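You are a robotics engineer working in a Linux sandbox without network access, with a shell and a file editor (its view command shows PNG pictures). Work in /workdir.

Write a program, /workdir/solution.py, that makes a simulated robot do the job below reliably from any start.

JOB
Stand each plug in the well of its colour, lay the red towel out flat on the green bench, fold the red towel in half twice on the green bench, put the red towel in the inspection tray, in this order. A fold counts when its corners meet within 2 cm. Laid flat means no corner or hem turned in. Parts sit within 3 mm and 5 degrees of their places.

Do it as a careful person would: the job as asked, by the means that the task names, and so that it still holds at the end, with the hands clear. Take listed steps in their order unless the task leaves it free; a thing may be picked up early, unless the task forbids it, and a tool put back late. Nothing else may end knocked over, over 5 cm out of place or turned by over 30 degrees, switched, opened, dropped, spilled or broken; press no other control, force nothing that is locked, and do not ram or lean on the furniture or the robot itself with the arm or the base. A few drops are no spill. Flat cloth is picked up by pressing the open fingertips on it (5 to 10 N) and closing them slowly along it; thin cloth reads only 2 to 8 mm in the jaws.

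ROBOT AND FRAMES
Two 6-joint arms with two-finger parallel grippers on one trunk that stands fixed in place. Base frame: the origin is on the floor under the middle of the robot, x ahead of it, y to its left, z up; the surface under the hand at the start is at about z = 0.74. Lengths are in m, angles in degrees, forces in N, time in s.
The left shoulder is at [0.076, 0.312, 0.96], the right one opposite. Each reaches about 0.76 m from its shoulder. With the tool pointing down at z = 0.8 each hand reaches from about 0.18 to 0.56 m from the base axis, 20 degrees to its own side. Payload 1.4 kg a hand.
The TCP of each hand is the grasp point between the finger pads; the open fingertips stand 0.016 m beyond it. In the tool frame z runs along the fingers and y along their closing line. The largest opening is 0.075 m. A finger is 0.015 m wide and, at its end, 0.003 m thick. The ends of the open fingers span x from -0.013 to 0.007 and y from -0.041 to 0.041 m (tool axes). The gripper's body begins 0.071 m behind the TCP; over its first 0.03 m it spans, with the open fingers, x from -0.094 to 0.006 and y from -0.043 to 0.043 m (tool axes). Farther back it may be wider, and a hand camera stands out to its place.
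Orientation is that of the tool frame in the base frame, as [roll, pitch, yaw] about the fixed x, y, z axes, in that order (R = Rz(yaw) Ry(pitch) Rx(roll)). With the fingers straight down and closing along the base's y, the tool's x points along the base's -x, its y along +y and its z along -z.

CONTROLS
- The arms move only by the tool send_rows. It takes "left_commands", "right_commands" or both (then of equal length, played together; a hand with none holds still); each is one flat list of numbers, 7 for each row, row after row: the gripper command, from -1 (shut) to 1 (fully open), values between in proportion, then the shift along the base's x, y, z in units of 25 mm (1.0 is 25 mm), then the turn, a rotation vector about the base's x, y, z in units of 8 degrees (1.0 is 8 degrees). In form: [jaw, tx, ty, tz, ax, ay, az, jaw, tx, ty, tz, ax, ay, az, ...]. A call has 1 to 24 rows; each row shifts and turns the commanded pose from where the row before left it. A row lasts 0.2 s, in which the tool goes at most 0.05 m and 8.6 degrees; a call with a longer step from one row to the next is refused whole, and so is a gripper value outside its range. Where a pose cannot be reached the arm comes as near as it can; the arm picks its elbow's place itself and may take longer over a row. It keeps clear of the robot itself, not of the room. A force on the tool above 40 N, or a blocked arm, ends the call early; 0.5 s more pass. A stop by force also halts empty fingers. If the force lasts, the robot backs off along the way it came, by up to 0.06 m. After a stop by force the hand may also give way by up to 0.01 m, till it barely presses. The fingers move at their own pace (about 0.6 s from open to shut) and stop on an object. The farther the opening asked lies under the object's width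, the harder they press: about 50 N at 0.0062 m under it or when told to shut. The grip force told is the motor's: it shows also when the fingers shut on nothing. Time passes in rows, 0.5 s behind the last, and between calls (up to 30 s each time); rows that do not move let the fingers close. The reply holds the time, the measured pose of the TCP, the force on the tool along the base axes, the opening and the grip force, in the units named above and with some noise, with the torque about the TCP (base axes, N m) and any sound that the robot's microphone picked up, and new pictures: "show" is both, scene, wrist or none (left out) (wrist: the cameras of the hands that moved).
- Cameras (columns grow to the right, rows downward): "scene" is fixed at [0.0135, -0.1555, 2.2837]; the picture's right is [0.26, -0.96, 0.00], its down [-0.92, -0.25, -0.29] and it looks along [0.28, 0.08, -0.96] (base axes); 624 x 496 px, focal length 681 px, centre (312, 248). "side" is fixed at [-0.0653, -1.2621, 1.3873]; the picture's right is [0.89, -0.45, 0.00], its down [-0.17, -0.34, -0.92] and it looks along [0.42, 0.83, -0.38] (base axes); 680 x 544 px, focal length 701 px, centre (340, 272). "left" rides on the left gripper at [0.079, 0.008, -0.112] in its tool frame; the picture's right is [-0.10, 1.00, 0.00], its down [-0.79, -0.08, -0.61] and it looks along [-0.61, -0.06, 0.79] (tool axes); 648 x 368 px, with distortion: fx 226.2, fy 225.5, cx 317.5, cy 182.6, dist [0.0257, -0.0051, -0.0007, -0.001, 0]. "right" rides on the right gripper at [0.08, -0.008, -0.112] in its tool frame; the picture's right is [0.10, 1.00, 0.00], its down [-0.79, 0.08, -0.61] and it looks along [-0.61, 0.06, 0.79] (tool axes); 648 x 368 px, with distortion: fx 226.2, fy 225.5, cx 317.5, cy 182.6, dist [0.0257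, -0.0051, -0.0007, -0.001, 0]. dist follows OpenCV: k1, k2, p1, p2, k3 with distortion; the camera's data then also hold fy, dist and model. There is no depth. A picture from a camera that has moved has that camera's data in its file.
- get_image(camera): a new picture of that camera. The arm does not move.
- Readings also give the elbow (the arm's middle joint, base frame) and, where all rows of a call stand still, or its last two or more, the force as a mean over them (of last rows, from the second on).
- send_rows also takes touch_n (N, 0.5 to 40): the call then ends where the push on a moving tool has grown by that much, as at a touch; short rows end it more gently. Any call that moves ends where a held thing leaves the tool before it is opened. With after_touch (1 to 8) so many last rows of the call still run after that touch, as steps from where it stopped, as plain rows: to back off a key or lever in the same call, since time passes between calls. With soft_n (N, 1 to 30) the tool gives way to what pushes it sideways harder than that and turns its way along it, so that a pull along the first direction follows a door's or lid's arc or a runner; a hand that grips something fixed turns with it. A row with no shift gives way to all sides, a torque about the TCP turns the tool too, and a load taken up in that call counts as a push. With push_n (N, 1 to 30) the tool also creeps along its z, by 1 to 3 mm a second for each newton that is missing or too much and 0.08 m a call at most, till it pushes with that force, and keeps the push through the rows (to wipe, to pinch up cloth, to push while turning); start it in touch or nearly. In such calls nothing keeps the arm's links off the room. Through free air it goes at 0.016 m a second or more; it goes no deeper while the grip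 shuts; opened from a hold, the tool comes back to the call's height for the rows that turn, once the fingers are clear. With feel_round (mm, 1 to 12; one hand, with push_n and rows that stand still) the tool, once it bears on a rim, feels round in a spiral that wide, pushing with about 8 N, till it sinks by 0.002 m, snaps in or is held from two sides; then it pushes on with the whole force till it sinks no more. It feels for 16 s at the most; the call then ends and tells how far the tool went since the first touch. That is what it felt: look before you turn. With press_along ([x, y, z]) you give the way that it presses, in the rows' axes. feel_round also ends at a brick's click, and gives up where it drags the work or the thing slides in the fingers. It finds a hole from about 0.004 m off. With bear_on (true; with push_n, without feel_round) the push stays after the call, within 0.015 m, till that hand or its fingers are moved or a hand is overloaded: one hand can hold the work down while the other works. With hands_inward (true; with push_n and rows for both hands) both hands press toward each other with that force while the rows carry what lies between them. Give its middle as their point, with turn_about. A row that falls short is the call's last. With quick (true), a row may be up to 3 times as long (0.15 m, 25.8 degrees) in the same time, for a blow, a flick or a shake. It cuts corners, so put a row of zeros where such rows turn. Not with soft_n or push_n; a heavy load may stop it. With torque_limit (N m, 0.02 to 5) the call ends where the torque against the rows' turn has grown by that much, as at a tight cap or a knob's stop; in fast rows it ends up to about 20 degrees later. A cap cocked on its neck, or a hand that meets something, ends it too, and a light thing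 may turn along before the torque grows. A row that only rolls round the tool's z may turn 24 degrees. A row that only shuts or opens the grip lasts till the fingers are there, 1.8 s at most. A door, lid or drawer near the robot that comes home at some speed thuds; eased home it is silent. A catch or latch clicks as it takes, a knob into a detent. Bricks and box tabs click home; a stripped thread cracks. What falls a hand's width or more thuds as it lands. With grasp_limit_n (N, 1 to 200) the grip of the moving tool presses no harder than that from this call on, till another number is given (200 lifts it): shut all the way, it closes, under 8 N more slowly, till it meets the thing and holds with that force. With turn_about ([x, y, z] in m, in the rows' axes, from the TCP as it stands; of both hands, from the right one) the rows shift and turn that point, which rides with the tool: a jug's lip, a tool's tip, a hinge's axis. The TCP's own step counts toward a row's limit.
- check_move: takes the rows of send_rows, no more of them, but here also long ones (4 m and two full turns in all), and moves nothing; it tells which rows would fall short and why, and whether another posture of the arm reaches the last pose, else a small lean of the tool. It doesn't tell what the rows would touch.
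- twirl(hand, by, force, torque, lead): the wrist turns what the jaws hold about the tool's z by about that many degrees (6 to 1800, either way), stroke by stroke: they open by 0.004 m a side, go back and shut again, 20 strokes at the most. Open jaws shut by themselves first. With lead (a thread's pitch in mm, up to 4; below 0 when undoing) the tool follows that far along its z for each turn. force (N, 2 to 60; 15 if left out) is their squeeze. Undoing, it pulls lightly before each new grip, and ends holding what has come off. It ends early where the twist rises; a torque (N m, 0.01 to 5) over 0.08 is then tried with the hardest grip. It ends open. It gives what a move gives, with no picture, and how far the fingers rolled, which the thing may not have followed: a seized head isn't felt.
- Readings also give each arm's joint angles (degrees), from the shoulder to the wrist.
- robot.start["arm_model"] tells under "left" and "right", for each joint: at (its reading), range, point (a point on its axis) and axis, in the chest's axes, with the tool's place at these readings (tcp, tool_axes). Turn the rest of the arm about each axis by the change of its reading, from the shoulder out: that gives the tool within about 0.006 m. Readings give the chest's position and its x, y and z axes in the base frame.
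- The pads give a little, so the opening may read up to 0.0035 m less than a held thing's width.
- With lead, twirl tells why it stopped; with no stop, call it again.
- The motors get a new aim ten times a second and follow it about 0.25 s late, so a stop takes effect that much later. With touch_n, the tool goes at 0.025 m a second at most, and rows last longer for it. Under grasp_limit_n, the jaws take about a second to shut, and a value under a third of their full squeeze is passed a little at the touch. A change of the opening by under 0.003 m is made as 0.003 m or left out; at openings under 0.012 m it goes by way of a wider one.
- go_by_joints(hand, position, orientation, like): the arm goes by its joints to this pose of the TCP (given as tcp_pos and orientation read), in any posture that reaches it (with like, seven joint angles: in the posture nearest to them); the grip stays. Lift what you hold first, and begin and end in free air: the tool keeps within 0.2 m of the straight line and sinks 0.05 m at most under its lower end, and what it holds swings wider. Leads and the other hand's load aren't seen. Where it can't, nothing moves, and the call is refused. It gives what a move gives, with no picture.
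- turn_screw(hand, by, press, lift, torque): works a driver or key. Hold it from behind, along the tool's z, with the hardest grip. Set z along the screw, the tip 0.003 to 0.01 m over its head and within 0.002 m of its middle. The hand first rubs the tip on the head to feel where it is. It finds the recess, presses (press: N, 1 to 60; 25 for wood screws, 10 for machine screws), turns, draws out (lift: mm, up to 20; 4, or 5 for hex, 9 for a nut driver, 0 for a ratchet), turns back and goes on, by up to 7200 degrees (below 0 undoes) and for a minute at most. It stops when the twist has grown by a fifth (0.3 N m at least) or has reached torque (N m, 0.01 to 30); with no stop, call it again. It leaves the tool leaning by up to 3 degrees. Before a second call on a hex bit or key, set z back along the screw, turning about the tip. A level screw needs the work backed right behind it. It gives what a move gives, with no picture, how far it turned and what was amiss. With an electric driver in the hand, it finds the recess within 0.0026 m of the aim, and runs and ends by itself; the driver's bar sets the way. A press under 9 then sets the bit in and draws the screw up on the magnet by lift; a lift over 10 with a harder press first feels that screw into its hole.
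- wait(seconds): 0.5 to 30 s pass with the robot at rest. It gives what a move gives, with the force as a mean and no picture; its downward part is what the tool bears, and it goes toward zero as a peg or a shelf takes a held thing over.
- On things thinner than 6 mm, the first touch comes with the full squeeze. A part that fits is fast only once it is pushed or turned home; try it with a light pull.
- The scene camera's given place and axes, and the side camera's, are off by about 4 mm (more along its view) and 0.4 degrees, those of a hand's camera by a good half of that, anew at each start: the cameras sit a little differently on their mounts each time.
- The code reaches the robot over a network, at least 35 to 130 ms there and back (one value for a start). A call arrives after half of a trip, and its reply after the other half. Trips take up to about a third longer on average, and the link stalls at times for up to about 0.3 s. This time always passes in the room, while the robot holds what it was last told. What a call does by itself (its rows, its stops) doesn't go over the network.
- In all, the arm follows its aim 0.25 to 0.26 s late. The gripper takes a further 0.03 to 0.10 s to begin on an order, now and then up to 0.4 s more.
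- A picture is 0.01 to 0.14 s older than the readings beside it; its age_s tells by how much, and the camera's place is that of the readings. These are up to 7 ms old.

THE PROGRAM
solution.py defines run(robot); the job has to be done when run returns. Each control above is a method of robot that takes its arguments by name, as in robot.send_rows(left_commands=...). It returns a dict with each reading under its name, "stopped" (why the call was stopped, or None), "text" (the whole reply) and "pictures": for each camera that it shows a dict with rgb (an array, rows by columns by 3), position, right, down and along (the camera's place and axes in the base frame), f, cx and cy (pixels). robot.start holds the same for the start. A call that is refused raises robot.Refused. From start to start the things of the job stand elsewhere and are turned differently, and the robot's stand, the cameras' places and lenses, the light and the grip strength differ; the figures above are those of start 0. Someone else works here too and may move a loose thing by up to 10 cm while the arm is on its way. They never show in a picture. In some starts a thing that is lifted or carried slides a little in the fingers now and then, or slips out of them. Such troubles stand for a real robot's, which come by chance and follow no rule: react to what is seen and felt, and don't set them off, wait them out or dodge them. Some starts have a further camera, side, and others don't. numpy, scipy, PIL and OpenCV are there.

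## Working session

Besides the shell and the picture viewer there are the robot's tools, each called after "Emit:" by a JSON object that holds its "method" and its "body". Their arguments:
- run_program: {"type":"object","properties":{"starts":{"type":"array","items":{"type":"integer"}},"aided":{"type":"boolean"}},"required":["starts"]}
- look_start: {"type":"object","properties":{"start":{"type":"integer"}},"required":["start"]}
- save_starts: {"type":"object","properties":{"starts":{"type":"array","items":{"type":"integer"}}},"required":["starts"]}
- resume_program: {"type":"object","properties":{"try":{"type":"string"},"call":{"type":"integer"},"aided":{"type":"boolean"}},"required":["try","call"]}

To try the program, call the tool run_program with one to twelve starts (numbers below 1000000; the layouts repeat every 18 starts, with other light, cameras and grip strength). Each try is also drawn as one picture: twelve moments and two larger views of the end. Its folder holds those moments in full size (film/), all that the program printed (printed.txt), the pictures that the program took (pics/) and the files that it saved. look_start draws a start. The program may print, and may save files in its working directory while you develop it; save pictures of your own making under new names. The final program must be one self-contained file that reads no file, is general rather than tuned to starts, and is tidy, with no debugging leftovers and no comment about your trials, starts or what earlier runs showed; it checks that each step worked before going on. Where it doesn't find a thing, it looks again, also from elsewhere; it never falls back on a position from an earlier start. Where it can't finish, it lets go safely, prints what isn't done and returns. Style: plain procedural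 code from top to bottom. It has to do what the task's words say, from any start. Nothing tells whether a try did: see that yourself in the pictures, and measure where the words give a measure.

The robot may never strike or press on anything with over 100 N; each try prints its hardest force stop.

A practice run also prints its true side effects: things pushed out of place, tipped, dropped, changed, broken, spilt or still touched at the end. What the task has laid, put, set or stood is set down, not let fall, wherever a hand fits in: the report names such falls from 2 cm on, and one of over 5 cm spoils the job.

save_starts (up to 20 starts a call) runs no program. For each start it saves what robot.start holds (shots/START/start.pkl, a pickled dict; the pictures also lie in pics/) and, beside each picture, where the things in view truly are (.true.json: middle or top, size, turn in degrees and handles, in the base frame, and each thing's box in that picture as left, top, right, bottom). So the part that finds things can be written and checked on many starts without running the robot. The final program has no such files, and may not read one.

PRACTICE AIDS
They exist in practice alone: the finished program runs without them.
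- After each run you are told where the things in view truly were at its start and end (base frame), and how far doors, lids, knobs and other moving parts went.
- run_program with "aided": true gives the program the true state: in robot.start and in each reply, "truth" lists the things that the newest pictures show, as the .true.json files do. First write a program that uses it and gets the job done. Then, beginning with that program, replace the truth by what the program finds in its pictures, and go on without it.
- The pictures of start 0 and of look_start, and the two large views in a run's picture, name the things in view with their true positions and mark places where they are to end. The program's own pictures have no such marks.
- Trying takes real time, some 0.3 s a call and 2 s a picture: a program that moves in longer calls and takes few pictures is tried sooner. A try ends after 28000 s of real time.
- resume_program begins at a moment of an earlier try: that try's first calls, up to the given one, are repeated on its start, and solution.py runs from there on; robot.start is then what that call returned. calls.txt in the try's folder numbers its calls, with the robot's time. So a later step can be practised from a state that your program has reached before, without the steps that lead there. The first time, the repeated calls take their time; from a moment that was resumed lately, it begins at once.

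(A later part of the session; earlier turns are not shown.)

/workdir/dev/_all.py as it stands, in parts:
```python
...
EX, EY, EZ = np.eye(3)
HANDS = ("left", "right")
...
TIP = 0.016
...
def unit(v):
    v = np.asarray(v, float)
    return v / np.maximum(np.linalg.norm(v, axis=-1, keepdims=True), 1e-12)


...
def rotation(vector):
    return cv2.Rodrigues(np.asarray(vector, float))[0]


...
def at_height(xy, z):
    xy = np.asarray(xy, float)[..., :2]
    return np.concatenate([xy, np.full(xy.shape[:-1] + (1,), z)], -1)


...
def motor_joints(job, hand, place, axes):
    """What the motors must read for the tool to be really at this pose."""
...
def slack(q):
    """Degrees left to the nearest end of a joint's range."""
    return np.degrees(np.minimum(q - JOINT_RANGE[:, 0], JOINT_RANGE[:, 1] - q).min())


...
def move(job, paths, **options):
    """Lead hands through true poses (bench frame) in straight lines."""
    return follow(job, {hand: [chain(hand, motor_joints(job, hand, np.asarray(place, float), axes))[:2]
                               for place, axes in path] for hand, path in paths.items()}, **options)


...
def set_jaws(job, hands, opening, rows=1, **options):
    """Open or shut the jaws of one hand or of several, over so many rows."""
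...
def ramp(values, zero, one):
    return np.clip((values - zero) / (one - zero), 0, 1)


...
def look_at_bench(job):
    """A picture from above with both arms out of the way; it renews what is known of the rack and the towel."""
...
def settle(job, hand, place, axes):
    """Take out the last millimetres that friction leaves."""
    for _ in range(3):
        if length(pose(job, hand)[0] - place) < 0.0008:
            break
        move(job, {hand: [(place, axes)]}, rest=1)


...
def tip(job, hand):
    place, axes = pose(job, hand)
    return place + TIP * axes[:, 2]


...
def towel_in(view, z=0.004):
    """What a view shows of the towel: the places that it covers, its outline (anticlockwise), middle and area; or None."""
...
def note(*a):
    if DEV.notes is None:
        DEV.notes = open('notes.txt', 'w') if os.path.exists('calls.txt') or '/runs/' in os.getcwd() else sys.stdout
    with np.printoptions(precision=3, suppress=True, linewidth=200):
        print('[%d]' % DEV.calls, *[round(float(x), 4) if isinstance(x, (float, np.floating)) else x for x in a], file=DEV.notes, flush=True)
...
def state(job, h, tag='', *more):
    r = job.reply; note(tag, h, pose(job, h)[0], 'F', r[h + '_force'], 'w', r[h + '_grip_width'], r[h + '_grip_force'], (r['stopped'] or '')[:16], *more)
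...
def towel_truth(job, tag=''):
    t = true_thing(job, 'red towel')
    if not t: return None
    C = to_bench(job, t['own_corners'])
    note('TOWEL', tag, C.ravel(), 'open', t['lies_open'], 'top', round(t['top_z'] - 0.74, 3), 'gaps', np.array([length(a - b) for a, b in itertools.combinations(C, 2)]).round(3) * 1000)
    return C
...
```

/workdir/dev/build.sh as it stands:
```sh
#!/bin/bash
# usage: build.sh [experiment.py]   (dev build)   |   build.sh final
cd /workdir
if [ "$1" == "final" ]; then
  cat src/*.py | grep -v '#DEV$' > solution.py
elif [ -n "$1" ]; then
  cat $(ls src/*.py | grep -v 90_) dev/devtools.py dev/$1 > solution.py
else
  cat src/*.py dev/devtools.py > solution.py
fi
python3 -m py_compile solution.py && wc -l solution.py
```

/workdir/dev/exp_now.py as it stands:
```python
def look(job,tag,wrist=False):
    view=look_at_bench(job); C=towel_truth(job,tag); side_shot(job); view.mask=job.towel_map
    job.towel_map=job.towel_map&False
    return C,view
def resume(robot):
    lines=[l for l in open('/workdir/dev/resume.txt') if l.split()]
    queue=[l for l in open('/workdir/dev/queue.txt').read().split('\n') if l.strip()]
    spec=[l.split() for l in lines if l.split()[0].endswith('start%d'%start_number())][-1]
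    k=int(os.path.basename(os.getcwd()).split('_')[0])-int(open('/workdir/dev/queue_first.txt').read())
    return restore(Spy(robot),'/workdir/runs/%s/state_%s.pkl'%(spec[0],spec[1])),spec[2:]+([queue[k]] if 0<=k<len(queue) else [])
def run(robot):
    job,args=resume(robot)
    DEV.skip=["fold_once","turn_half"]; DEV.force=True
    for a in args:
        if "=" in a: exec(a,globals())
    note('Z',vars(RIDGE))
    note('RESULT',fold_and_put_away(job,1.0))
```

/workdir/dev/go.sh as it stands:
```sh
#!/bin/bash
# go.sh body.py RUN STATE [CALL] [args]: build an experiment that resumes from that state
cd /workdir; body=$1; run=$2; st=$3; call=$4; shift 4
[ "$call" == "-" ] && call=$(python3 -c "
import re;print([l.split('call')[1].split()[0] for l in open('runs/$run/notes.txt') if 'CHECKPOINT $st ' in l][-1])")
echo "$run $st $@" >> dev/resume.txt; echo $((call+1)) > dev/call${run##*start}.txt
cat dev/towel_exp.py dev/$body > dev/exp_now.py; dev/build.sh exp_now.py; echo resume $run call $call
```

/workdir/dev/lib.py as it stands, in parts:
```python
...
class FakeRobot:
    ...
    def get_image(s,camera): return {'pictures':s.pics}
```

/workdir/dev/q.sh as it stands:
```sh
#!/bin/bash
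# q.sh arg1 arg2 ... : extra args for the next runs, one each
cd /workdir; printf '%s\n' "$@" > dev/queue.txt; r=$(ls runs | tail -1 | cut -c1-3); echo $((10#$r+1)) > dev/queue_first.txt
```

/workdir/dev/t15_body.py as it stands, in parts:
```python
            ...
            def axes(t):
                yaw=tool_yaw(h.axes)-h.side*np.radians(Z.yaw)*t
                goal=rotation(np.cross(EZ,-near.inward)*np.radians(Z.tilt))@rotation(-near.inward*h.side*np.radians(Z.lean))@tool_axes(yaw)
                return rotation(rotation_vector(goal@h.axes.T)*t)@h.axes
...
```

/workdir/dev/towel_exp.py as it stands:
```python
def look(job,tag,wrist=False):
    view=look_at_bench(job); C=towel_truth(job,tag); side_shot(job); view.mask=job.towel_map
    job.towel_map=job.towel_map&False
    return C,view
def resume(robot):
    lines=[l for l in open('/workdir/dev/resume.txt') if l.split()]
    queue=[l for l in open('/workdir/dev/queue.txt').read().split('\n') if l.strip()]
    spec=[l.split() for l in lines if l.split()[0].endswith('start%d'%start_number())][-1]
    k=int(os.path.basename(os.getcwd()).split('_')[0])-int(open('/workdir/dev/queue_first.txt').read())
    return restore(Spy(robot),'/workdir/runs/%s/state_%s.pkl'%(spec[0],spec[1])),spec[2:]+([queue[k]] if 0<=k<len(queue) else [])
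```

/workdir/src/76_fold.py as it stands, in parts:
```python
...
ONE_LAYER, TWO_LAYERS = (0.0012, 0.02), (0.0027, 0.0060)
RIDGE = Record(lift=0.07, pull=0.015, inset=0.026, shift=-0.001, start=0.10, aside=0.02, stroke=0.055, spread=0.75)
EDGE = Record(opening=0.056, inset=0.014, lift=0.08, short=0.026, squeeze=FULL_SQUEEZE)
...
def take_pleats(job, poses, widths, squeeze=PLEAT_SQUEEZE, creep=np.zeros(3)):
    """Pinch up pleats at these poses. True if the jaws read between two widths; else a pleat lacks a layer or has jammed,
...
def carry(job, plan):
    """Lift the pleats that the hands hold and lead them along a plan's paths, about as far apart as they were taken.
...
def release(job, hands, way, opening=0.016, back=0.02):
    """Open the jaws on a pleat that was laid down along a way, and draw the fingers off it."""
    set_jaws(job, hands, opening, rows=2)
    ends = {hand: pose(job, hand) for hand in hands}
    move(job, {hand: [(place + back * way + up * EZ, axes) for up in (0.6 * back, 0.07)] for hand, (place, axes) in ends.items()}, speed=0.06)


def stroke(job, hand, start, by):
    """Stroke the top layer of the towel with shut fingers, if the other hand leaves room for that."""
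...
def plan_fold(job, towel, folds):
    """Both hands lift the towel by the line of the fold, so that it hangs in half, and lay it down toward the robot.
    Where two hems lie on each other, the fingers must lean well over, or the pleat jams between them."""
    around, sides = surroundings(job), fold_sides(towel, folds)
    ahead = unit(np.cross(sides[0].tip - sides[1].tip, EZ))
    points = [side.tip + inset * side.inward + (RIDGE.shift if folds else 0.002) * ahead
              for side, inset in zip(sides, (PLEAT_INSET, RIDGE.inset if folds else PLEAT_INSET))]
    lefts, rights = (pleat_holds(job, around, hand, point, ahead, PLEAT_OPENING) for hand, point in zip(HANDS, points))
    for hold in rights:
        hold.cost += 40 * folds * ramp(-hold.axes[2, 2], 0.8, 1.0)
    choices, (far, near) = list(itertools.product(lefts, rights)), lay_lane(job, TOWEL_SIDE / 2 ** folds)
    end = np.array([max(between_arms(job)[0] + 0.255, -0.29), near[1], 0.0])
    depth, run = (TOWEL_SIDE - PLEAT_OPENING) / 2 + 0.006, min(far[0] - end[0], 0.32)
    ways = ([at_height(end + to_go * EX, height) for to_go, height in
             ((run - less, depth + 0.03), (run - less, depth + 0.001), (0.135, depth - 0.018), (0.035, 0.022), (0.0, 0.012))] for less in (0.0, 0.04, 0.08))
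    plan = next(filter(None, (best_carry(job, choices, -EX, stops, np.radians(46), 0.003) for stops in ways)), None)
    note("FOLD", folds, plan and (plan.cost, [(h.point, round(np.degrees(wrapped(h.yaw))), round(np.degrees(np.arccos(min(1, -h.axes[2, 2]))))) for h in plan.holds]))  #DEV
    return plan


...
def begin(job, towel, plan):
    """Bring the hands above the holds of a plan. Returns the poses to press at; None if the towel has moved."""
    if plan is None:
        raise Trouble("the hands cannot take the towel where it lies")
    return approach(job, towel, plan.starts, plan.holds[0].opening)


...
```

```bash
cd /workdir && H=0.15 python3 dev/u7.py 4 113_start41:283 113_start41:296 113_start41:317 | tail -1; ls runs/113_start41/pics | tr '\n' ' '; for r in runs/1[01][0-9]_start*; do awk -v r=$r '/FOLD 1/{f=1} f&&/pinched right/{w=$0; sub(/.* w /,"",w); split(w,a," "); W=a[1]} f&&/TOWEL pleat/{g=$0; sub(/.*gaps /,"",g); G=g} f&&/TOWEL carried/{n++; if(n%2==0){g=$0; sub(/.*gaps /,"",g); print r, W, G, "->", g; f=0}}' $r/notes.txt 2>/dev/null; done | cut -c6-140
```

```text
279_side.json 279_side.png 281_scene.json 281_scene.png 282_side.json 282_side.png 285_left.json 285_left.png 288_right.json 288_right.png 296_side.json 296_side.png 304_side.json 304_side.png 307_side.json 307_side.png 311_side.json 311_side.png 331_scene.json 331_scene.png 332_side.json 332_side.png 335_right.json 335_right.png 345_scene.json 345_scene.png 346_side.json 346_side.png 349_right.json 349_right.png 357_side.json 357_side.png 360_side.json 360_side.png 362_side.json 362_side.png 367_scene.json 367_scene.png 368_side.json 368_side.png 111_start41 0.0034 [ 10. 303. 302. 294. 293.   2.] -> [21. 24. 10. 34. 25. 16.]
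112_start72 0.0031 [315. 316.   5.   8. 310. 311.] -> [27. 18.  9. 20. 20. 11.]
112_start73 0.004 [278. 287.   2.  13. 277. 286.] -> [17. 12.  2. 18. 17.  9.]
112_start77 0.0036 [  4. 293. 293. 291. 291.   6.] -> [18. 11.  7. 21. 18.  5.]
112_start78 0.0039 [ 20. 283. 285. 271. 273.   2.] -> [31. 38. 30. 27. 24.  8.]
112_start79 0.0036 [276. 266.  12.  15. 267. 258.] -> [30. 22. 22. 29. 13. 22.]
112_start81 0.004 [281. 283.  11.   7. 276. 277.] -> [ 7.  8. 17.  5. 19. 23.]
112_start85 0.004 [293. 302.  11.  10. 292. 301.] -> [ 9. 28. 13. 21.  6. 15.]
112_start86 0.0036 [  6. 300. 309. 294. 303.  16.] -> [24. 28.  7.  8. 25. 28.]
112_start88 0.004 [270. 272.   9.   6. 263. 265.] -> [22. 25. 19.  4. 10. 11.]
113_start41 0.0034 [ 17. 293. 288. 277. 272.   5.] -> [41. 10.  8. 45. 45.  2.]
```

View /workdir/dev/a.png

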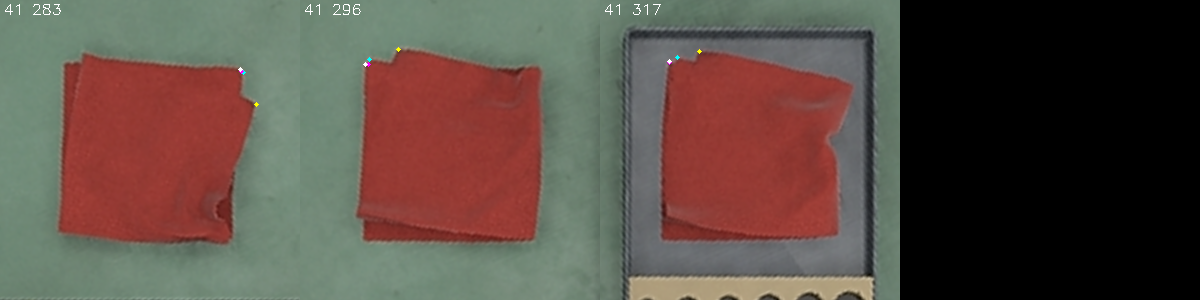

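```bash
cd /workdir && for r in runs/09[5-9]_start* runs/10[0-9]_start* runs/11[013]_start*; do echo "== $r $(grep -h '\] Z ' $r/notes.txt | cut -d' ' -f3- | tr -d "'" | cut -c1-170)"; grep -h "pinched\|TOWEL pleat\|TOWEL carried\|TOWEL look" $r/notes.txt | awk '/pinched/{w=$0; sub(/.* w /,"",w); split(w,a," "); printf "%s:%s ", $3, a[1]} /TOWEL/{g=$0; sub(/.*gaps /,"",g); gsub(/\./,"",g); gsub(/ +/," ",g); printf "%s%s ", substr($3,1,1), g} END{print ""}' | cut -c1-330; done
```

```text
== runs/095_start41 {lift: 0.03, inset: 0.016, opening: 0.05, first: 0.044, squeeze: 25, turn: False, tray: False, shift: 0.001, push: 8.0, leans: (0, 12, 22), lay: True, pull: 0.0, hard: 20
l[ 5 354 349 352 347 5] left:0.0034 right:0.0037 c[29 14 5 35 32 11] c[27 8 6 21 27 6] 
== runs/096_start41 {lift: 0.02, inset: 0.016, opening: 0.062, first: 0.044, squeeze: 25, turn: False, tray: False, shift: -0.002, push: 8.0, leans: (0, 12, 22), lay: True, pull: 0.0, hard: 
l[ 5 354 349 352 347 5] left:0.0034 right:0.0043 c[23 14 11 17 13 8] c[22 22 17 5 7 4] 
== runs/097_start41 {lift: 0.05, inset: 0.016, opening: 0.04, first: 0.044, squeeze: 25, turn: False, tray: False, shift: -0.002, push: 8.0, leans: (0, 12, 22), lay: True, pull: 0.02, hard: 
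l[ 5 354 349 352 347 5] left:0.0034 right:0.0025 c[21 22 11 31 30 22] c[12 10 6 4 9 6] 
== runs/098_start41 {lift: 0.03, inset: 0.009, opening: 0.05, first: 0.044, squeeze: 25, turn: False, tray: False, shift: -0.001, push: 8.0, leans: (0, 12, 22), lay: True, pull: 0.0, hard: 2
l[ 5 354 349 352 347 5] left:0.0037 right:0.0031 c[ 76 43 72 39 136 111] c[ 74 77 90 11 104 115] 
== runs/099_start41 {lift: 0.03, inset: 0.01, opening: 0.05, first: 0.044, squeeze: 25, turn: False, tray: False, shift: -0.001, push: 8.0, leans: (0, 12, 22), lay: True, pull: 0.0, hard: 20
l[ 5 354 349 352 347 5] left:0.0031 right:0.0077 c[41 10 5 47 45 9] c[37 10 7 29 37 8] 
== runs/100_start41 {lift: 0.03, inset: 0.009, opening: 0.05, first: 0.044, squeeze: 25, turn: False, tray: False, shift: -0.001, push: 8.0, leans: (0, 12, 22), lay: True, pull: 0.0, hard: 2
l[ 5 354 349 352 347 5] left:0.0034 right:0.0068 c[38 22 4 49 40 19] c[31 12 7 21 34 13] 
== runs/101_start41 

== runs/102_start41 {lift: 0.03, inset: 0.01, opening: 0.05, first: 0.044, squeeze: 25, turn: False, tray: False, shift: -0.001, push: 8.0, leans: (0, 12, 22), lay: True, pull: 0.0, hard: 20
l[ 5 354 349 352 347 5] left:0.0037 right:0.0087 
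== runs/103_start41 {opening: 0.04, inset: 0.008, fopening: 0.04, finset: 0.01, squeeze: 200, turn: False, tray: False, shift: 0.0, push: 8.0, slack: 0.004, run: 0.3, tilts: (0, 0, 20, 46, 5
l[ 5 354 349 352 347 5] left:0.0019 right:0.0077 c[50 45 44 62 69 14] c[34 63 10 38 44 72] 
== runs/104_start41 {opening: 0.052, inset: 0.013, fopening: 0.036, finset: 0.006, squeeze: 200, turn: False, tray: False, shift: 0.0, push: 8.0, slack: 0.004, run: 0.3, tilts: (0, 0, 20, 46
l[ 5 354 349 352 347 5] left:0.0019 right:0.0025 c[35 32 32 22 45 56] c[26 58 26 73 51 50] 
== runs/105_start41 {lift: 0.05, inset: 0.028, opening: 0.042, first: 0.044, squeeze: 25, turn: False, tray: False, shift: -0.001, push: 8.0, leans: (0, 12, 22), lay: True, pull: 0.008, hard
l[ 5 354 349 352 347 5] left:0.0034 right:0.0037 c[27 12 5 25 29 11] c[30 12 8 19 28 11] 
== runs/106_start41 {lift: 0.035, inset: 0.018, opening: 0.042, first: 0.044, squeeze: 25, turn: False, tray: False, shift: -0.001, push: 8.0, leans: (0, 12, 22), lay: True, pull: 0.012, har
l[ 5 354 349 352 347 5] left:0.0034 right:0.0025 c[ 69 52 77 21 142 126] c[100 115 92 17 108 122] 
== runs/107_start41 {lift: 0.05, inset: 0.028, opening: 0.042, first: 0.044, squeeze: 25, turn: False, tray: False, shift: -0.001, push: 8.0, leans: (0, 12, 22), lay: True, pull: 0.008, hard
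l[ 5 354 349 352 347 5] left:0.0034 right:0.0037 
== runs/108_start41 {lift: 0.05, inset: 0.02, opening: 0.042, first: 0.044, squeeze: 25, turn: False, tray: False, shift: -0.002, push: 18, leans: (0, 12, 22), lay: True, pull: 0.012, hard: 
l[ 5 354 349 352 347 5] left:0.0034 right:0.0031 c[31 21 5 38 35 19] c[35 11 8 26 32 7] 
== runs/109_start41 {lift: 0.05, inset: 0.02, opening: 0.064, first: 0.044, squeeze: 25, turn: False, tray: False, shift: -0.002, push: 18, leans: (0, 12, 22), lay: True, pull: 0.012, hard: 
l[ 5 354 349 352 347 5] left:0.0037 right:0.004 c[31 13 7 19 34 19] c[39 26 8 14 41 30] 
== runs/110_start41 {lift: 0.05, pull: 0.012, inset: 0.02, push: 14.0, shift: -0.001, start: 0.1, aside: 0.02, stroke: 0.04}
l[ 5 354 349 352 347 5] left:0.0037 p[ 5 353 348 351 346 5] right:0.0025 p[ 6 310 306 305 301 4] right:0.0418 left:0.0425 l[ 5 351 348 347 344 4] 
== runs/111_start41 {lift: 0.055, pull: 0.01, inset: 0.028, push: 8.0, shift: -0.001, start: 0.1, aside: 0.02, stroke: 0.04, upright: 0.0}
l[ 5 354 349 352 347 5] left:0.0034 p[ 4 354 350 352 348 4] right:0.0115 p[ 7 313 311 308 305 4] right:0.0422 right:0.0034 p[ 10 303 302 294 293 2] c[22 24 9 26 14 19] c[21 24 10 34 25 16] l[17 25 11 33 23 15] right:0.0043 p[15 36 17 36 23 20] c[12 20 11 9 5 10] c[14 20 12 21 17 12] l[12 21 9 11 8 14] 
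== runs/113_start41 {lift: 0.07, pull: 0.015, inset: 0.026, shift: -0.001, start: 0.1, aside: 0.02, stroke: 0.055, spread: 0.75}
l[ 5 354 349 352 347 5] left:0.0034 p[ 5 354 349 352 347 5] right:0.0034 p[ 17 293 288 277 272 5] c[39 31 10 60 47 26] c[41 10 8 45 45 2] l[33 6 6 35 37 3] l[32 5 7 34 37 4] right:0.0056 p[31 5 6 33 36 3] c[29 6 7 33 35 2] c[25 11 10 32 32 2] l[25 9 8 32 32 2] grep: runs/101_start41/notes.txt: No such file or directory
grep: runs/101_start41/notes.txt: No such file or directory
```

```bash
cd /workdir && python3 - <<'EOF'
import cv2, numpy as np
ims=[cv2.imread('runs/113_start41/pics/%s.png'%n) for n in ('296_side','304_side','307_side','311_side')]
red=lambda im: (im[...,2].astype(int)-im[...,1]>45)&(im[...,1]<90)
out=[]
for im in ims:
    ys,xs=np.nonzero(red(im)); cx,cy=int(np.median(xs)),int(np.median(ys))
    out.append(cv2.resize(im[cy-60:cy+50,cx-80:cx+80],None,fx=4,fy=4,interpolation=cv2.INTER_CUBIC))
cv2.imwrite('dev/a.png',np.vstack([np.hstack(out[:2]),np.hstack(out[2:])]))
EOF
```

```text
(no output)
```

View /workdir/dev/a.png

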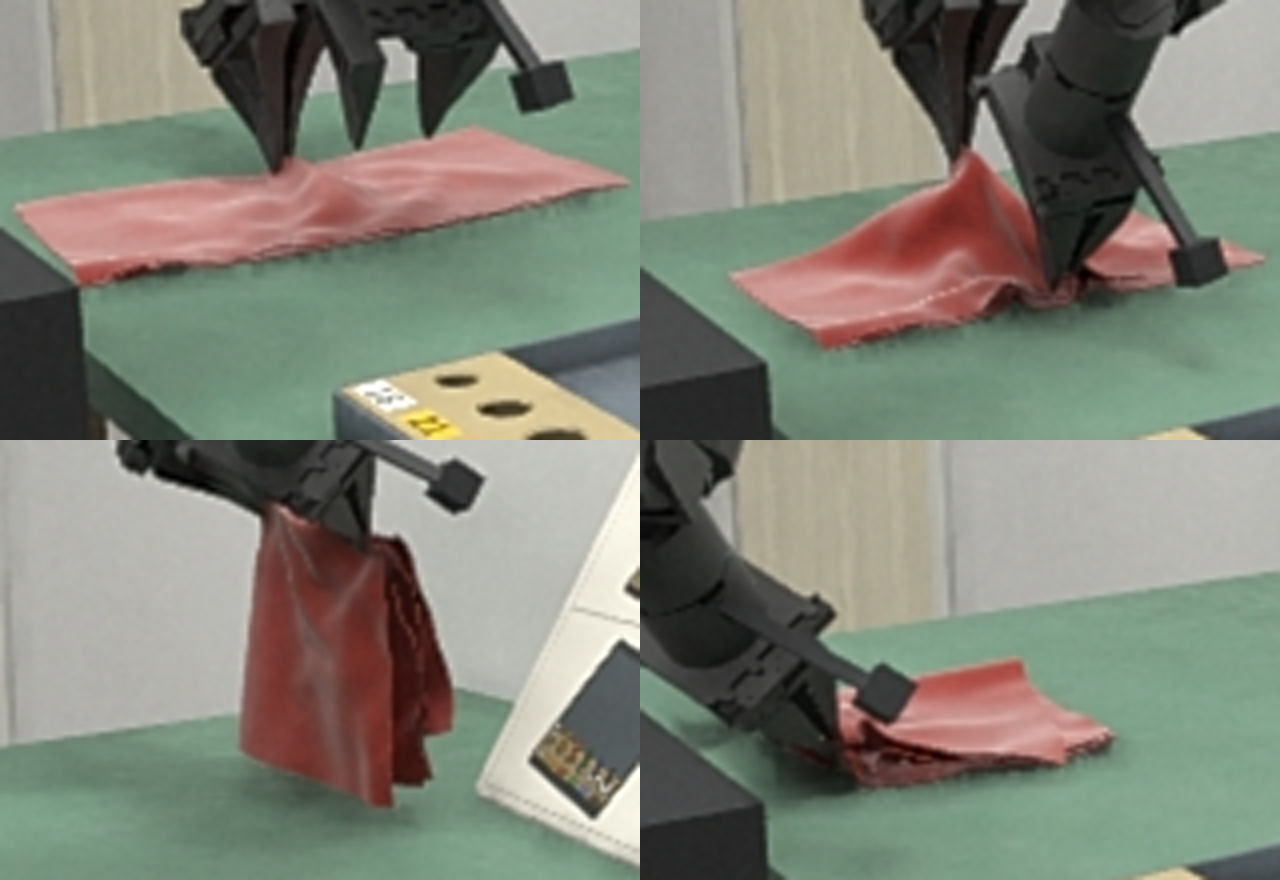

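```bash
cd /workdir && cat > dev/t60_body.py <<'EOF'
def run(robot):
    job,args=resume(robot)
    towel=towel_in(look_at_bench(job))
    plan = plan_fold(job, towel, 1)
    poses = begin(job, towel, plan)
    take_pleats(job, {"left": poses["left"]}, TWO_LAYERS)
    (left, left_axes), (right, right_axes) = poses["left"], poses["right"]
    across = unit(plan.holds[1].point - plan.holds[0].point)
    move(job, {"right": [(right + 0.05*EZ + 0.05*across, right_axes)]}, show="wrist")
    for h,p in ((0.035,0.0),(0.07,0.015),(0.10,0.015),(0.13,0.015),(0.16,0.015),(0.19,0.015),(0.12,0.015),(0.07,0.015)):
        move(job, {"left": [(left + h * EZ + p * across, left_axes)]}, speed=0.06, rest=2)
        job.robot.get_image(camera='side'); towel_truth(job,'h%.3f'%h)
        job.robot.get_image(camera='right')
EOF
dev/go.sh t60_body.py 082_start41 h 234 "" && dev/q.sh ""
```

```text
2655 solution.py
resume 082_start41 call 234
```

Emit:
{"method": "resume_program", "body": {"try": "082_start41", "call": 234, "aided": true}}

```text
start 41: the program ran to its end; ended at 471 s after 41 calls; force stops 0; side effects: kt white on the floor; kt yellow on the floor; kt orange on the floor; kt green on the floor; kt blue on the floor; kt black on the floor; picture: runs/114_start41/film.png
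truly, at the start (base frame, m): white setting plug middle [0.359, 0.187, 0.768], turned -33.0 degrees; yellow setting plug middle [0.316, 0.2, 0.768], turned -112.0 degrees; orange setting plug middle [0.542, 0.149, 0.768], turned 27.0 degrees; green setting plug middle [0.463, 0.13, 0.768], turned -95.0 degrees; blue setting plug middle [0.477, 0.247, 0.768], turned -91.0 degrees; black setting plug middle [0.356, 0.131, 0.768], turned -125.0 degrees; red towel middle [0.462, -0.087, 0.76], its own corners [[0.484, -0.096, 0.741], [0.523, -0.2, 0.755], [0.392, -0.033, 0.741], [0.467, 0.024, 0.741]], 21% lying open; green bench top [0.598, -0.18, 0.74], turned -90.0 degrees; inspection tray top [0.497, -0.47, 0.744], turned -90.0 degrees; inspection tray middle [0.458, -0.47, 0.752], turned -90.0 degrees
truly, at the end (base frame, m): yellow setting plug middle [0.302, 0.302, 0.01], turned 57.0 degrees; blue setting plug middle [0.218, 1.214, 0.013], turned -37.0 degrees; red towel middle [0.469, 0.019, 0.77], its own corners [[0.546, -0.012, 0.741], [0.543, -0.021, 0.742], [0.411, 0.021, 0.741], [0.426, -0.002, 0.741]], 12% lying open; green bench top [0.598, -0.18, 0.74], turned -90.0 degrees; inspection tray top [0.497, -0.47, 0.744], turned -90.0 degrees; inspection tray middle [0.458, -0.47, 0.752], turned -90.0 degrees; inspection leaflet middle [0.795, -0.274, 0.873], turned -98.0 degrees
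```

```bash
cd /workdir; grep "TOWEL" runs/114_start41/notes.txt | cut -c1-200; cat > dev/v2.py <<'EOF'
import cv2, numpy as np, glob, sys
run=sys.argv[1]; n=int(sys.argv[2])
S=sorted(glob.glob('/workdir/runs/%s/pics/*_side.png'%run))[-n:]; R=sorted(glob.glob('/workdir/runs/%s/pics/*_right.png'%run))[-n:]
red=lambda im: (im[...,2].astype(int)-im[...,1]>45)&(im[...,1]<110)
im=cv2.imread(S[0]); ys,xs=np.nonzero(red(im)); cx,cy=int(np.median(xs)),int(np.median(ys))
out=[]
for s,r in zip(S,R):
    a=cv2.resize(cv2.imread(s)[cy-75:cy+35,cx-70:cx+70],(380,300),interpolation=cv2.INTER_CUBIC)
    b=cv2.resize(cv2.imread(r)[0:300,130:510],(380,300))
    out.append(np.vstack([a,b]))
while len(out)%4: out.append(out[0]*0)
cv2.imwrite('/workdir/dev/a.png',np.vstack([np.hstack(out[i:i+4]) for i in range(0,len(out),4)]))
EOF
python3 dev/v2.py 114_start41 8
```

```text
[250] TOWEL pleat [ 0.032  0.1    0.001  0.03   0.096  0.001 -0.322  0.101  0.001 -0.317  0.099  0.001] open 0.49 top 0.021 gaps [  4. 354. 349. 352. 347.   5.]
[253] TOWEL h0.035 [ 0.023  0.114  0.001  0.021  0.109  0.002 -0.318  0.101  0.001 -0.314  0.099  0.001] open 0.47 top 0.038 gaps [  5. 341. 337. 339. 335.   4.]
[256] TOWEL h0.070 [ 0.023  0.123  0.001  0.022  0.118  0.002 -0.313  0.119  0.001 -0.309  0.117  0.001] open 0.43 top 0.082 gaps [  5. 336. 332. 335. 331.   4.]
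[259] TOWEL h0.100 [ 0.002  0.135  0.001  0.001  0.13   0.002 -0.294  0.13   0.001 -0.29   0.127  0.001] open 0.36 top 0.113 gaps [  5. 296. 292. 295. 291.   5.]
[262] TOWEL h0.130 [-0.029  0.148  0.001 -0.03   0.143  0.002 -0.251  0.136  0.001 -0.247  0.134  0.001] open 0.26 top 0.144 gaps [  5. 222. 218. 221. 217.   4.]
[265] TOWEL h0.160 [-0.049  0.155  0.001 -0.05   0.151  0.002 -0.201  0.142  0.001 -0.196  0.14   0.001] open 0.16 top 0.174 gaps [  4. 153. 148. 151. 146.   5.]
[268] TOWEL h0.190 [-0.069  0.168  0.001 -0.073  0.159  0.001 -0.18   0.195  0.001 -0.157  0.172  0.001] open 0.12 top 0.204 gaps [ 10. 114.  88. 113.  85.  33.]
[271] TOWEL h0.120 [-0.052  0.168  0.001 -0.055  0.159  0.002 -0.187  0.201  0.001 -0.172  0.178  0.001] open 0.12 top 0.137 gaps [ 10. 139. 120. 139. 119.  27.]
[274] TOWEL h0.070 [-0.052  0.168  0.001 -0.055  0.159  0.002 -0.187  0.201  0.001 -0.172  0.178  0.001] open 0.12 top 0.089 gaps [ 10. 139. 120. 139. 119.  27.]
```

View /workdir/dev/a.png

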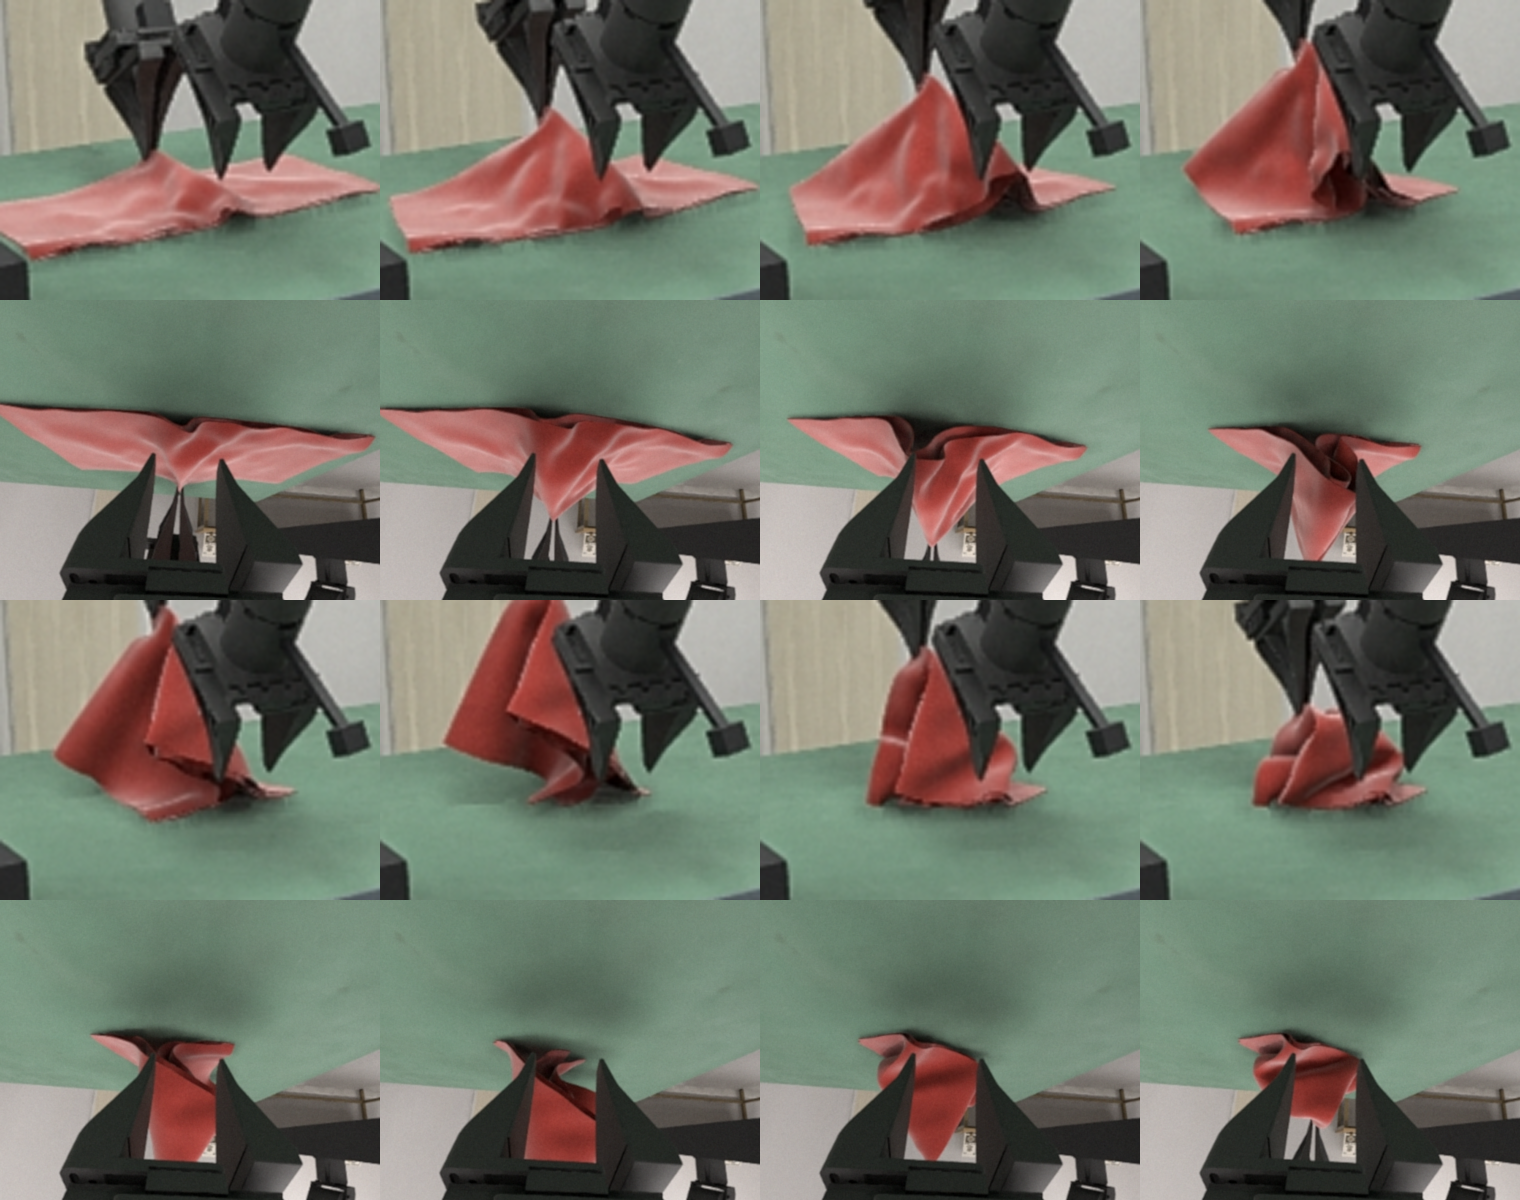

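```bash
cd /workdir && cat > dev/t61_body.py <<'EOF'
ARCH=Record(lift=0.09,pull=0.02,inset=0.036,hover=0.009,opening=0.06,squeeze=25,drop=0.0,stroke=False,rel=0.02,shift=0.0)
def shot(job,tag,wrist=True):
    job.robot.get_image(camera='side'); towel_truth(job,tag)
    if wrist: job.robot.get_image(camera='right')
def run(robot):
    job,args=resume(robot)
    for a in args:
        if "=" in a: exec(a,globals())
    RIDGE.inset=ARCH.inset
    note('Z',vars(ARCH))
    towel=towel_in(look_at_bench(job))
    plan = plan_fold(job, towel, 1)
    poses = begin(job, towel, plan)
    take_pleats(job, {"left": poses["left"]}, TWO_LAYERS)
    (left, left_axes), (right, right_axes) = poses["left"], poses["right"]
    across = unit(plan.holds[1].point - plan.holds[0].point)
    right = right + ARCH.shift * EX
    job.arms["right"].opening=ARCH.opening
    move(job, {"left": [(left + ARCH.lift * EZ + ARCH.pull * across, left_axes)], "right": [(right+0.07*EZ+0.03*across,right_axes)]}, speed=0.06, rest=1)
    move(job, {"right": [(right+ARCH.hover*EZ,right_axes)]}, speed=0.06, rest=1)
    settle(job,"right",right+ARCH.hover*EZ,right_axes)
    state(job,"right","hover",tip(job,"right")); shot(job,'hover')
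    set_jaws(job,"right",0.0,rows=8,grasp_limit_n=ARCH.squeeze)
    state(job,"right","pinched",tip(job,"right")); shot(job,'pleat')
    plan.paths["right"]=[(p-ARCH.drop*EZ*min(1,max(0,(p[2]-0.04)/0.08)),a) for p,a in plan.paths["right"]]
    carry(job, plan)
    if ARCH.stroke:
        release(job, ["left"], plan.way)
        stroke(job, "left", at_height(tip(job, "right"), 0.004) - RIDGE.start * plan.way - RIDGE.aside * EY, -RIDGE.stroke * plan.way)
        release(job, ["right"], plan.way, back=ARCH.rel)
    else: release(job, HANDS, plan.way, back=ARCH.rel)
    shot(job,'look')
EOF
cat > dev/v3.py <<'EOF'
import cv2, numpy as np, glob, sys
out=[]
red=lambda im: (im[...,2].astype(int)-im[...,1]>45)&(im[...,1]<110)
for run in sys.argv[1:]:
    P=sorted(glob.glob('/workdir/runs/%s_start41/pics/*_side.png'%run)+glob.glob('/workdir/runs/%s_start41/pics/*_right.png'%run))[-8:]
    for p in P:
        im=cv2.imread(p)
        if 'side' in p:
            ys,xs=np.nonzero(red(im)); cx,cy=int(np.median(xs)),int(np.median(ys))
            out.append(cv2.resize(im[cy-60:cy+40,cx-62:cx+62],(340,272),interpolation=cv2.INTER_CUBIC))
        else: out.append(cv2.resize(im[0:300,130:510],(340,272)))
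while len(out)%4: out.append(out[0]*0)
cv2.imwrite('/workdir/dev/a.png',np.vstack([np.hstack(out[i:i+4]) for i in range(0,len(out),4)]))
EOF
dev/go.sh t61_body.py 082_start41 h 234 "" && dev/q.sh ""
```

```text
2674 solution.py
resume 082_start41 call 234
```

Emit:
{"method": "resume_program", "body": {"try": "082_start41", "call": 234, "aided": true}}

```text
start 41: the program ran to its end; ended at 481 s after 34 calls; force stops 0; side effects: kt white on the floor; kt yellow on the floor; kt orange on the floor; kt green on the floor; kt blue on the floor; kt black on the floor; picture: runs/115_start41/film.png
truly, at the start (base frame, m): white setting plug middle [0.359, 0.187, 0.768], turned -33.0 degrees; yellow setting plug middle [0.316, 0.2, 0.768], turned -112.0 degrees; orange setting plug middle [0.542, 0.149, 0.768], turned 27.0 degrees; green setting plug middle [0.463, 0.13, 0.768], turned -95.0 degrees; blue setting plug middle [0.477, 0.247, 0.768], turned -91.0 degrees; black setting plug middle [0.356, 0.131, 0.768], turned -125.0 degrees; red towel middle [0.462, -0.087, 0.76], its own corners [[0.484, -0.096, 0.741], [0.523, -0.2, 0.755], [0.392, -0.033, 0.741], [0.467, 0.024, 0.741]], 21% lying open; green bench top [0.598, -0.18, 0.74], turned -90.0 degrees; inspection tray top [0.497, -0.47, 0.744], turned -90.0 degrees; inspection tray middle [0.458, -0.47, 0.752], turned -90.0 degrees
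truly, at the end (base frame, m): yellow setting plug middle [0.302, 0.302, 0.01], turned 57.0 degrees; blue setting plug middle [0.218, 1.214, 0.013], turned -37.0 degrees; red towel middle [0.381, -0.028, 0.748], its own corners [[0.464, -0.091, 0.745], [0.456, -0.091, 0.747], [0.424, -0.137, 0.75], [0.42, -0.121, 0.744]], 24% lying open; green bench top [0.598, -0.18, 0.74], turned -90.0 degrees; inspection tray top [0.497, -0.47, 0.744], turned -90.0 degrees; inspection tray middle [0.458, -0.47, 0.752], turned -90.0 degrees
```

```bash
cd /workdir; grep "TOWEL\|pinched\|hover\|carried" runs/115_start41/notes.txt | cut -c1-200; python3 dev/v3.py 115
```

```text
[235] Z {'lift': 0.09, 'pull': 0.02, 'inset': 0.036, 'hover': 0.009, 'opening': 0.06, 'squeeze': 25, 'drop': 0.0, 'stroke': False, 'rel': 0.02, 'shift': 0.0}
[249] pinched left [-0.144  0.247  0.018] F [-3.3, 1.5, 9.4] w 0.0037 26.5  [-0.144  0.241  0.003]
[250] TOWEL pleat [ 0.031  0.103  0.001  0.029  0.099  0.002 -0.321  0.102  0.001 -0.317  0.1    0.001] open 0.48 top 0.021 gaps [  5. 352. 348. 350. 346.   4.]
[253] hover right [-0.146  0.118  0.025] F [-1.4, -0.5, 1.1] w 0.0601 0.0  [-0.146  0.129  0.014]
[254] TOWEL hover [ 0.017  0.127  0.001  0.014  0.124  0.002 -0.306  0.121  0.001 -0.302  0.119  0.001] open 0.39 top 0.096 gaps [  4. 323. 319. 320. 316.   4.]
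[256] pinched right [-0.145  0.118  0.024] F [-1.9, -0.1, 0.8] w 0.0037 25.1  [-0.145  0.13   0.013]
[257] TOWEL pleat [-0.012  0.116  0.001 -0.018  0.113  0.002 -0.28   0.113  0.003 -0.279  0.111  0.002] open 0.34 top 0.096 gaps [  7. 268. 267. 262. 261.   2.]
[260]   carried left [0.03  0.236 0.202] F [0.5, -0.5, 0.4] w 0.0034 25.7  [0.04  0.229 0.191] -41.3033
[260]   carried right [0.03  0.109 0.196] F [-3.0, -0.5, 0.2] w 0.0037 23.5  [0.038 0.12  0.188] -29.445
[261] TOWEL carried [0.067 0.103 0.052 0.068 0.112 0.061 0.068 0.087 0.054 0.061 0.104 0.05 ] open 0.08 top 0.218 gaps [13. 16.  6. 26. 15. 19.]
[263]   carried left [-0.284  0.234  0.025] F [-0.6, -0.1, -1.5] w 0.0034 26.3  [-0.274  0.229  0.013] -37.1883
[263]   carried right [-0.277  0.112  0.028] F [0.8, 0.4, -2.3] w 0.0037 24.3  [-0.27   0.122  0.018] -25.4446
[264] TOWEL carried [-0.138  0.087  0.006 -0.146  0.088  0.009 -0.176  0.044  0.011 -0.179  0.06   0.006] open 0.22 top 0.047 gaps [ 9. 58. 49. 53. 43. 17.]
[267] TOWEL look [-0.134  0.089  0.005 -0.142  0.089  0.007 -0.174  0.043  0.01  -0.178  0.059  0.004] open 0.24 top 0.046 gaps [ 8. 61. 53. 56. 47. 18.]
```

View /workdir/dev/a.png

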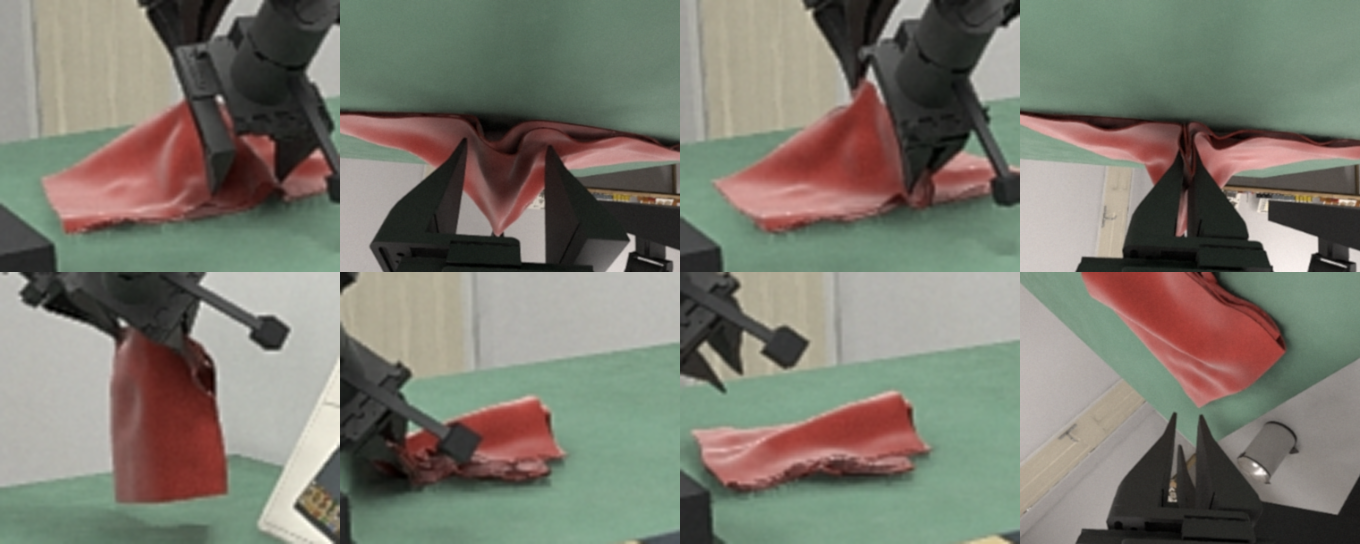

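```bash
cd /workdir && python3 - <<'EOF'
s=open('dev/t61_body.py').read()
s=s.replace("ARCH=Record(lift=0.09,pull=0.02,inset=0.036,hover=0.009,opening=0.06,squeeze=25,drop=0.0,stroke=False,rel=0.02,shift=0.0)",
"ARCH=Record(lift=0.09,pull=0.02,inset=0.034,hover=0.014,opening=0.052,squeeze=25,drop=0.016,stroke=False,rel=0.03,shift=0.0,roll=20,spread=0.95)")
s=s.replace("    RIDGE.inset=ARCH.inset\n","    RIDGE.inset=ARCH.inset; RIDGE.spread=ARCH.spread; RIDGE.least=0.87\n")
s=s.replace("    right = right + ARCH.shift * EX\n","""    leant = rotation(np.cross(across, EZ) * -np.radians(ARCH.roll)) @ right_axes
    note('lean', np.degrees(np.arccos(-leant[2,2])), np.degrees(np.arccos(-right_axes[2,2])), slack(motor_joints(job,'right',right,leant)))
    right, right_axes = right + TIP*right_axes[:,2] - TIP*leant[:,2] + ARCH.shift * EX, leant
""")
s=s.replace("""    plan.paths["right"]=[(p-ARCH.drop*EZ*min(1,max(0,(p[2]-0.04)/0.08)),a) for p,a in plan.paths["right"]]
""","""    first=next(i for i,(p,a) in enumerate(plan.paths["left"]) if p[2]>ARCH.lift+0.01)
    def sunk(p,a):
        d=unit(a[:,2]-across*(a[:,2]@across))*ARCH.drop; z=p[2]+TIP*a[2,2]
        return p+at_height(d,max(d[2],min(0,0.012-z))),a
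    plan.paths={"left":plan.paths["left"][first:],"right":[sunk(p,a) for p,a in plan.paths["right"][first:]]}
    plan.starts["right"]=(plan.starts["right"][0]+TIP*plan.starts["right"][1][:,2]-TIP*leant[:,2],leant)
""")
open('dev/t61_body.py','w').write(s)
s=open('src/76_fold.py').read()
s=s.replace("ramp(-hold.axes[2, 2], 0.8, 1.0)","ramp(-hold.axes[2, 2], RIDGE.least, 1.0)").replace("spread=0.75)","spread=0.75, least=0.8)")
open('src/76_fold.py','w').write(s)
EOF
python3 -c "
import numpy as np
from scipy.spatial.transform import Rotation as R
across=np.array([0,-1.,0]); z=np.array([0,np.sin(.5),-np.cos(.5)]); print(z, R.from_rotvec(np.cross(across,[0,0,1])*-np.radians(20)).apply(z))"
dev/go.sh t61_body.py 082_start41 h 234 "" && dev/q.sh ""
```

```text
[ 0.          0.47942554 -0.87758256] [ 0.          0.75066355 -0.66068467]
2681 solution.py
resume 082_start41 call 234
```

Emit:
{"method": "resume_program", "body": {"try": "082_start41", "call": 234, "aided": true}}

```text
start 41: the program ran to its end; ended at 478 s after 36 calls; force stops 3, the hardest at 51 N; side effects: kt white on the floor; kt yellow on the floor; kt orange on the floor; kt green on the floor; kt blue on the floor; kt black on the floor; picture: runs/116_start41/film.png
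truly, at the start (base frame, m): white setting plug middle [0.359, 0.187, 0.768], turned -33.0 degrees; yellow setting plug middle [0.316, 0.2, 0.768], turned -112.0 degrees; orange setting plug middle [0.542, 0.149, 0.768], turned 27.0 degrees; green setting plug middle [0.463, 0.13, 0.768], turned -95.0 degrees; blue setting plug middle [0.477, 0.247, 0.768], turned -91.0 degrees; black setting plug middle [0.356, 0.131, 0.768], turned -125.0 degrees; red towel middle [0.462, -0.087, 0.76], its own corners [[0.484, -0.096, 0.741], [0.523, -0.2, 0.755], [0.392, -0.033, 0.741], [0.467, 0.024, 0.741]], 21% lying open; green bench top [0.598, -0.18, 0.74], turned -90.0 degrees; inspection tray top [0.497, -0.47, 0.744], turned -90.0 degrees; inspection tray middle [0.458, -0.47, 0.752], turned -90.0 degrees
truly, at the end (base frame, m): white setting plug middle [0.026, 0.76, 0.009], turned -1.0 degrees; yellow setting plug middle [0.302, 0.302, 0.01], turned 57.0 degrees; blue setting plug middle [0.218, 1.214, 0.013], turned -37.0 degrees; red towel middle [0.418, 0.021, 0.748], its own corners [[0.532, -0.013, 0.742], [0.526, -0.02, 0.742], [0.433, -0.02, 0.741], [0.445, 0.006, 0.741]], 26% lying open; green bench top [0.598, -0.18, 0.74], turned -90.0 degrees; inspection tray top [0.497, -0.47, 0.744], turned -90.0 degrees; inspection tray middle [0.458, -0.47, 0.752], turned -90.0 degrees
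```

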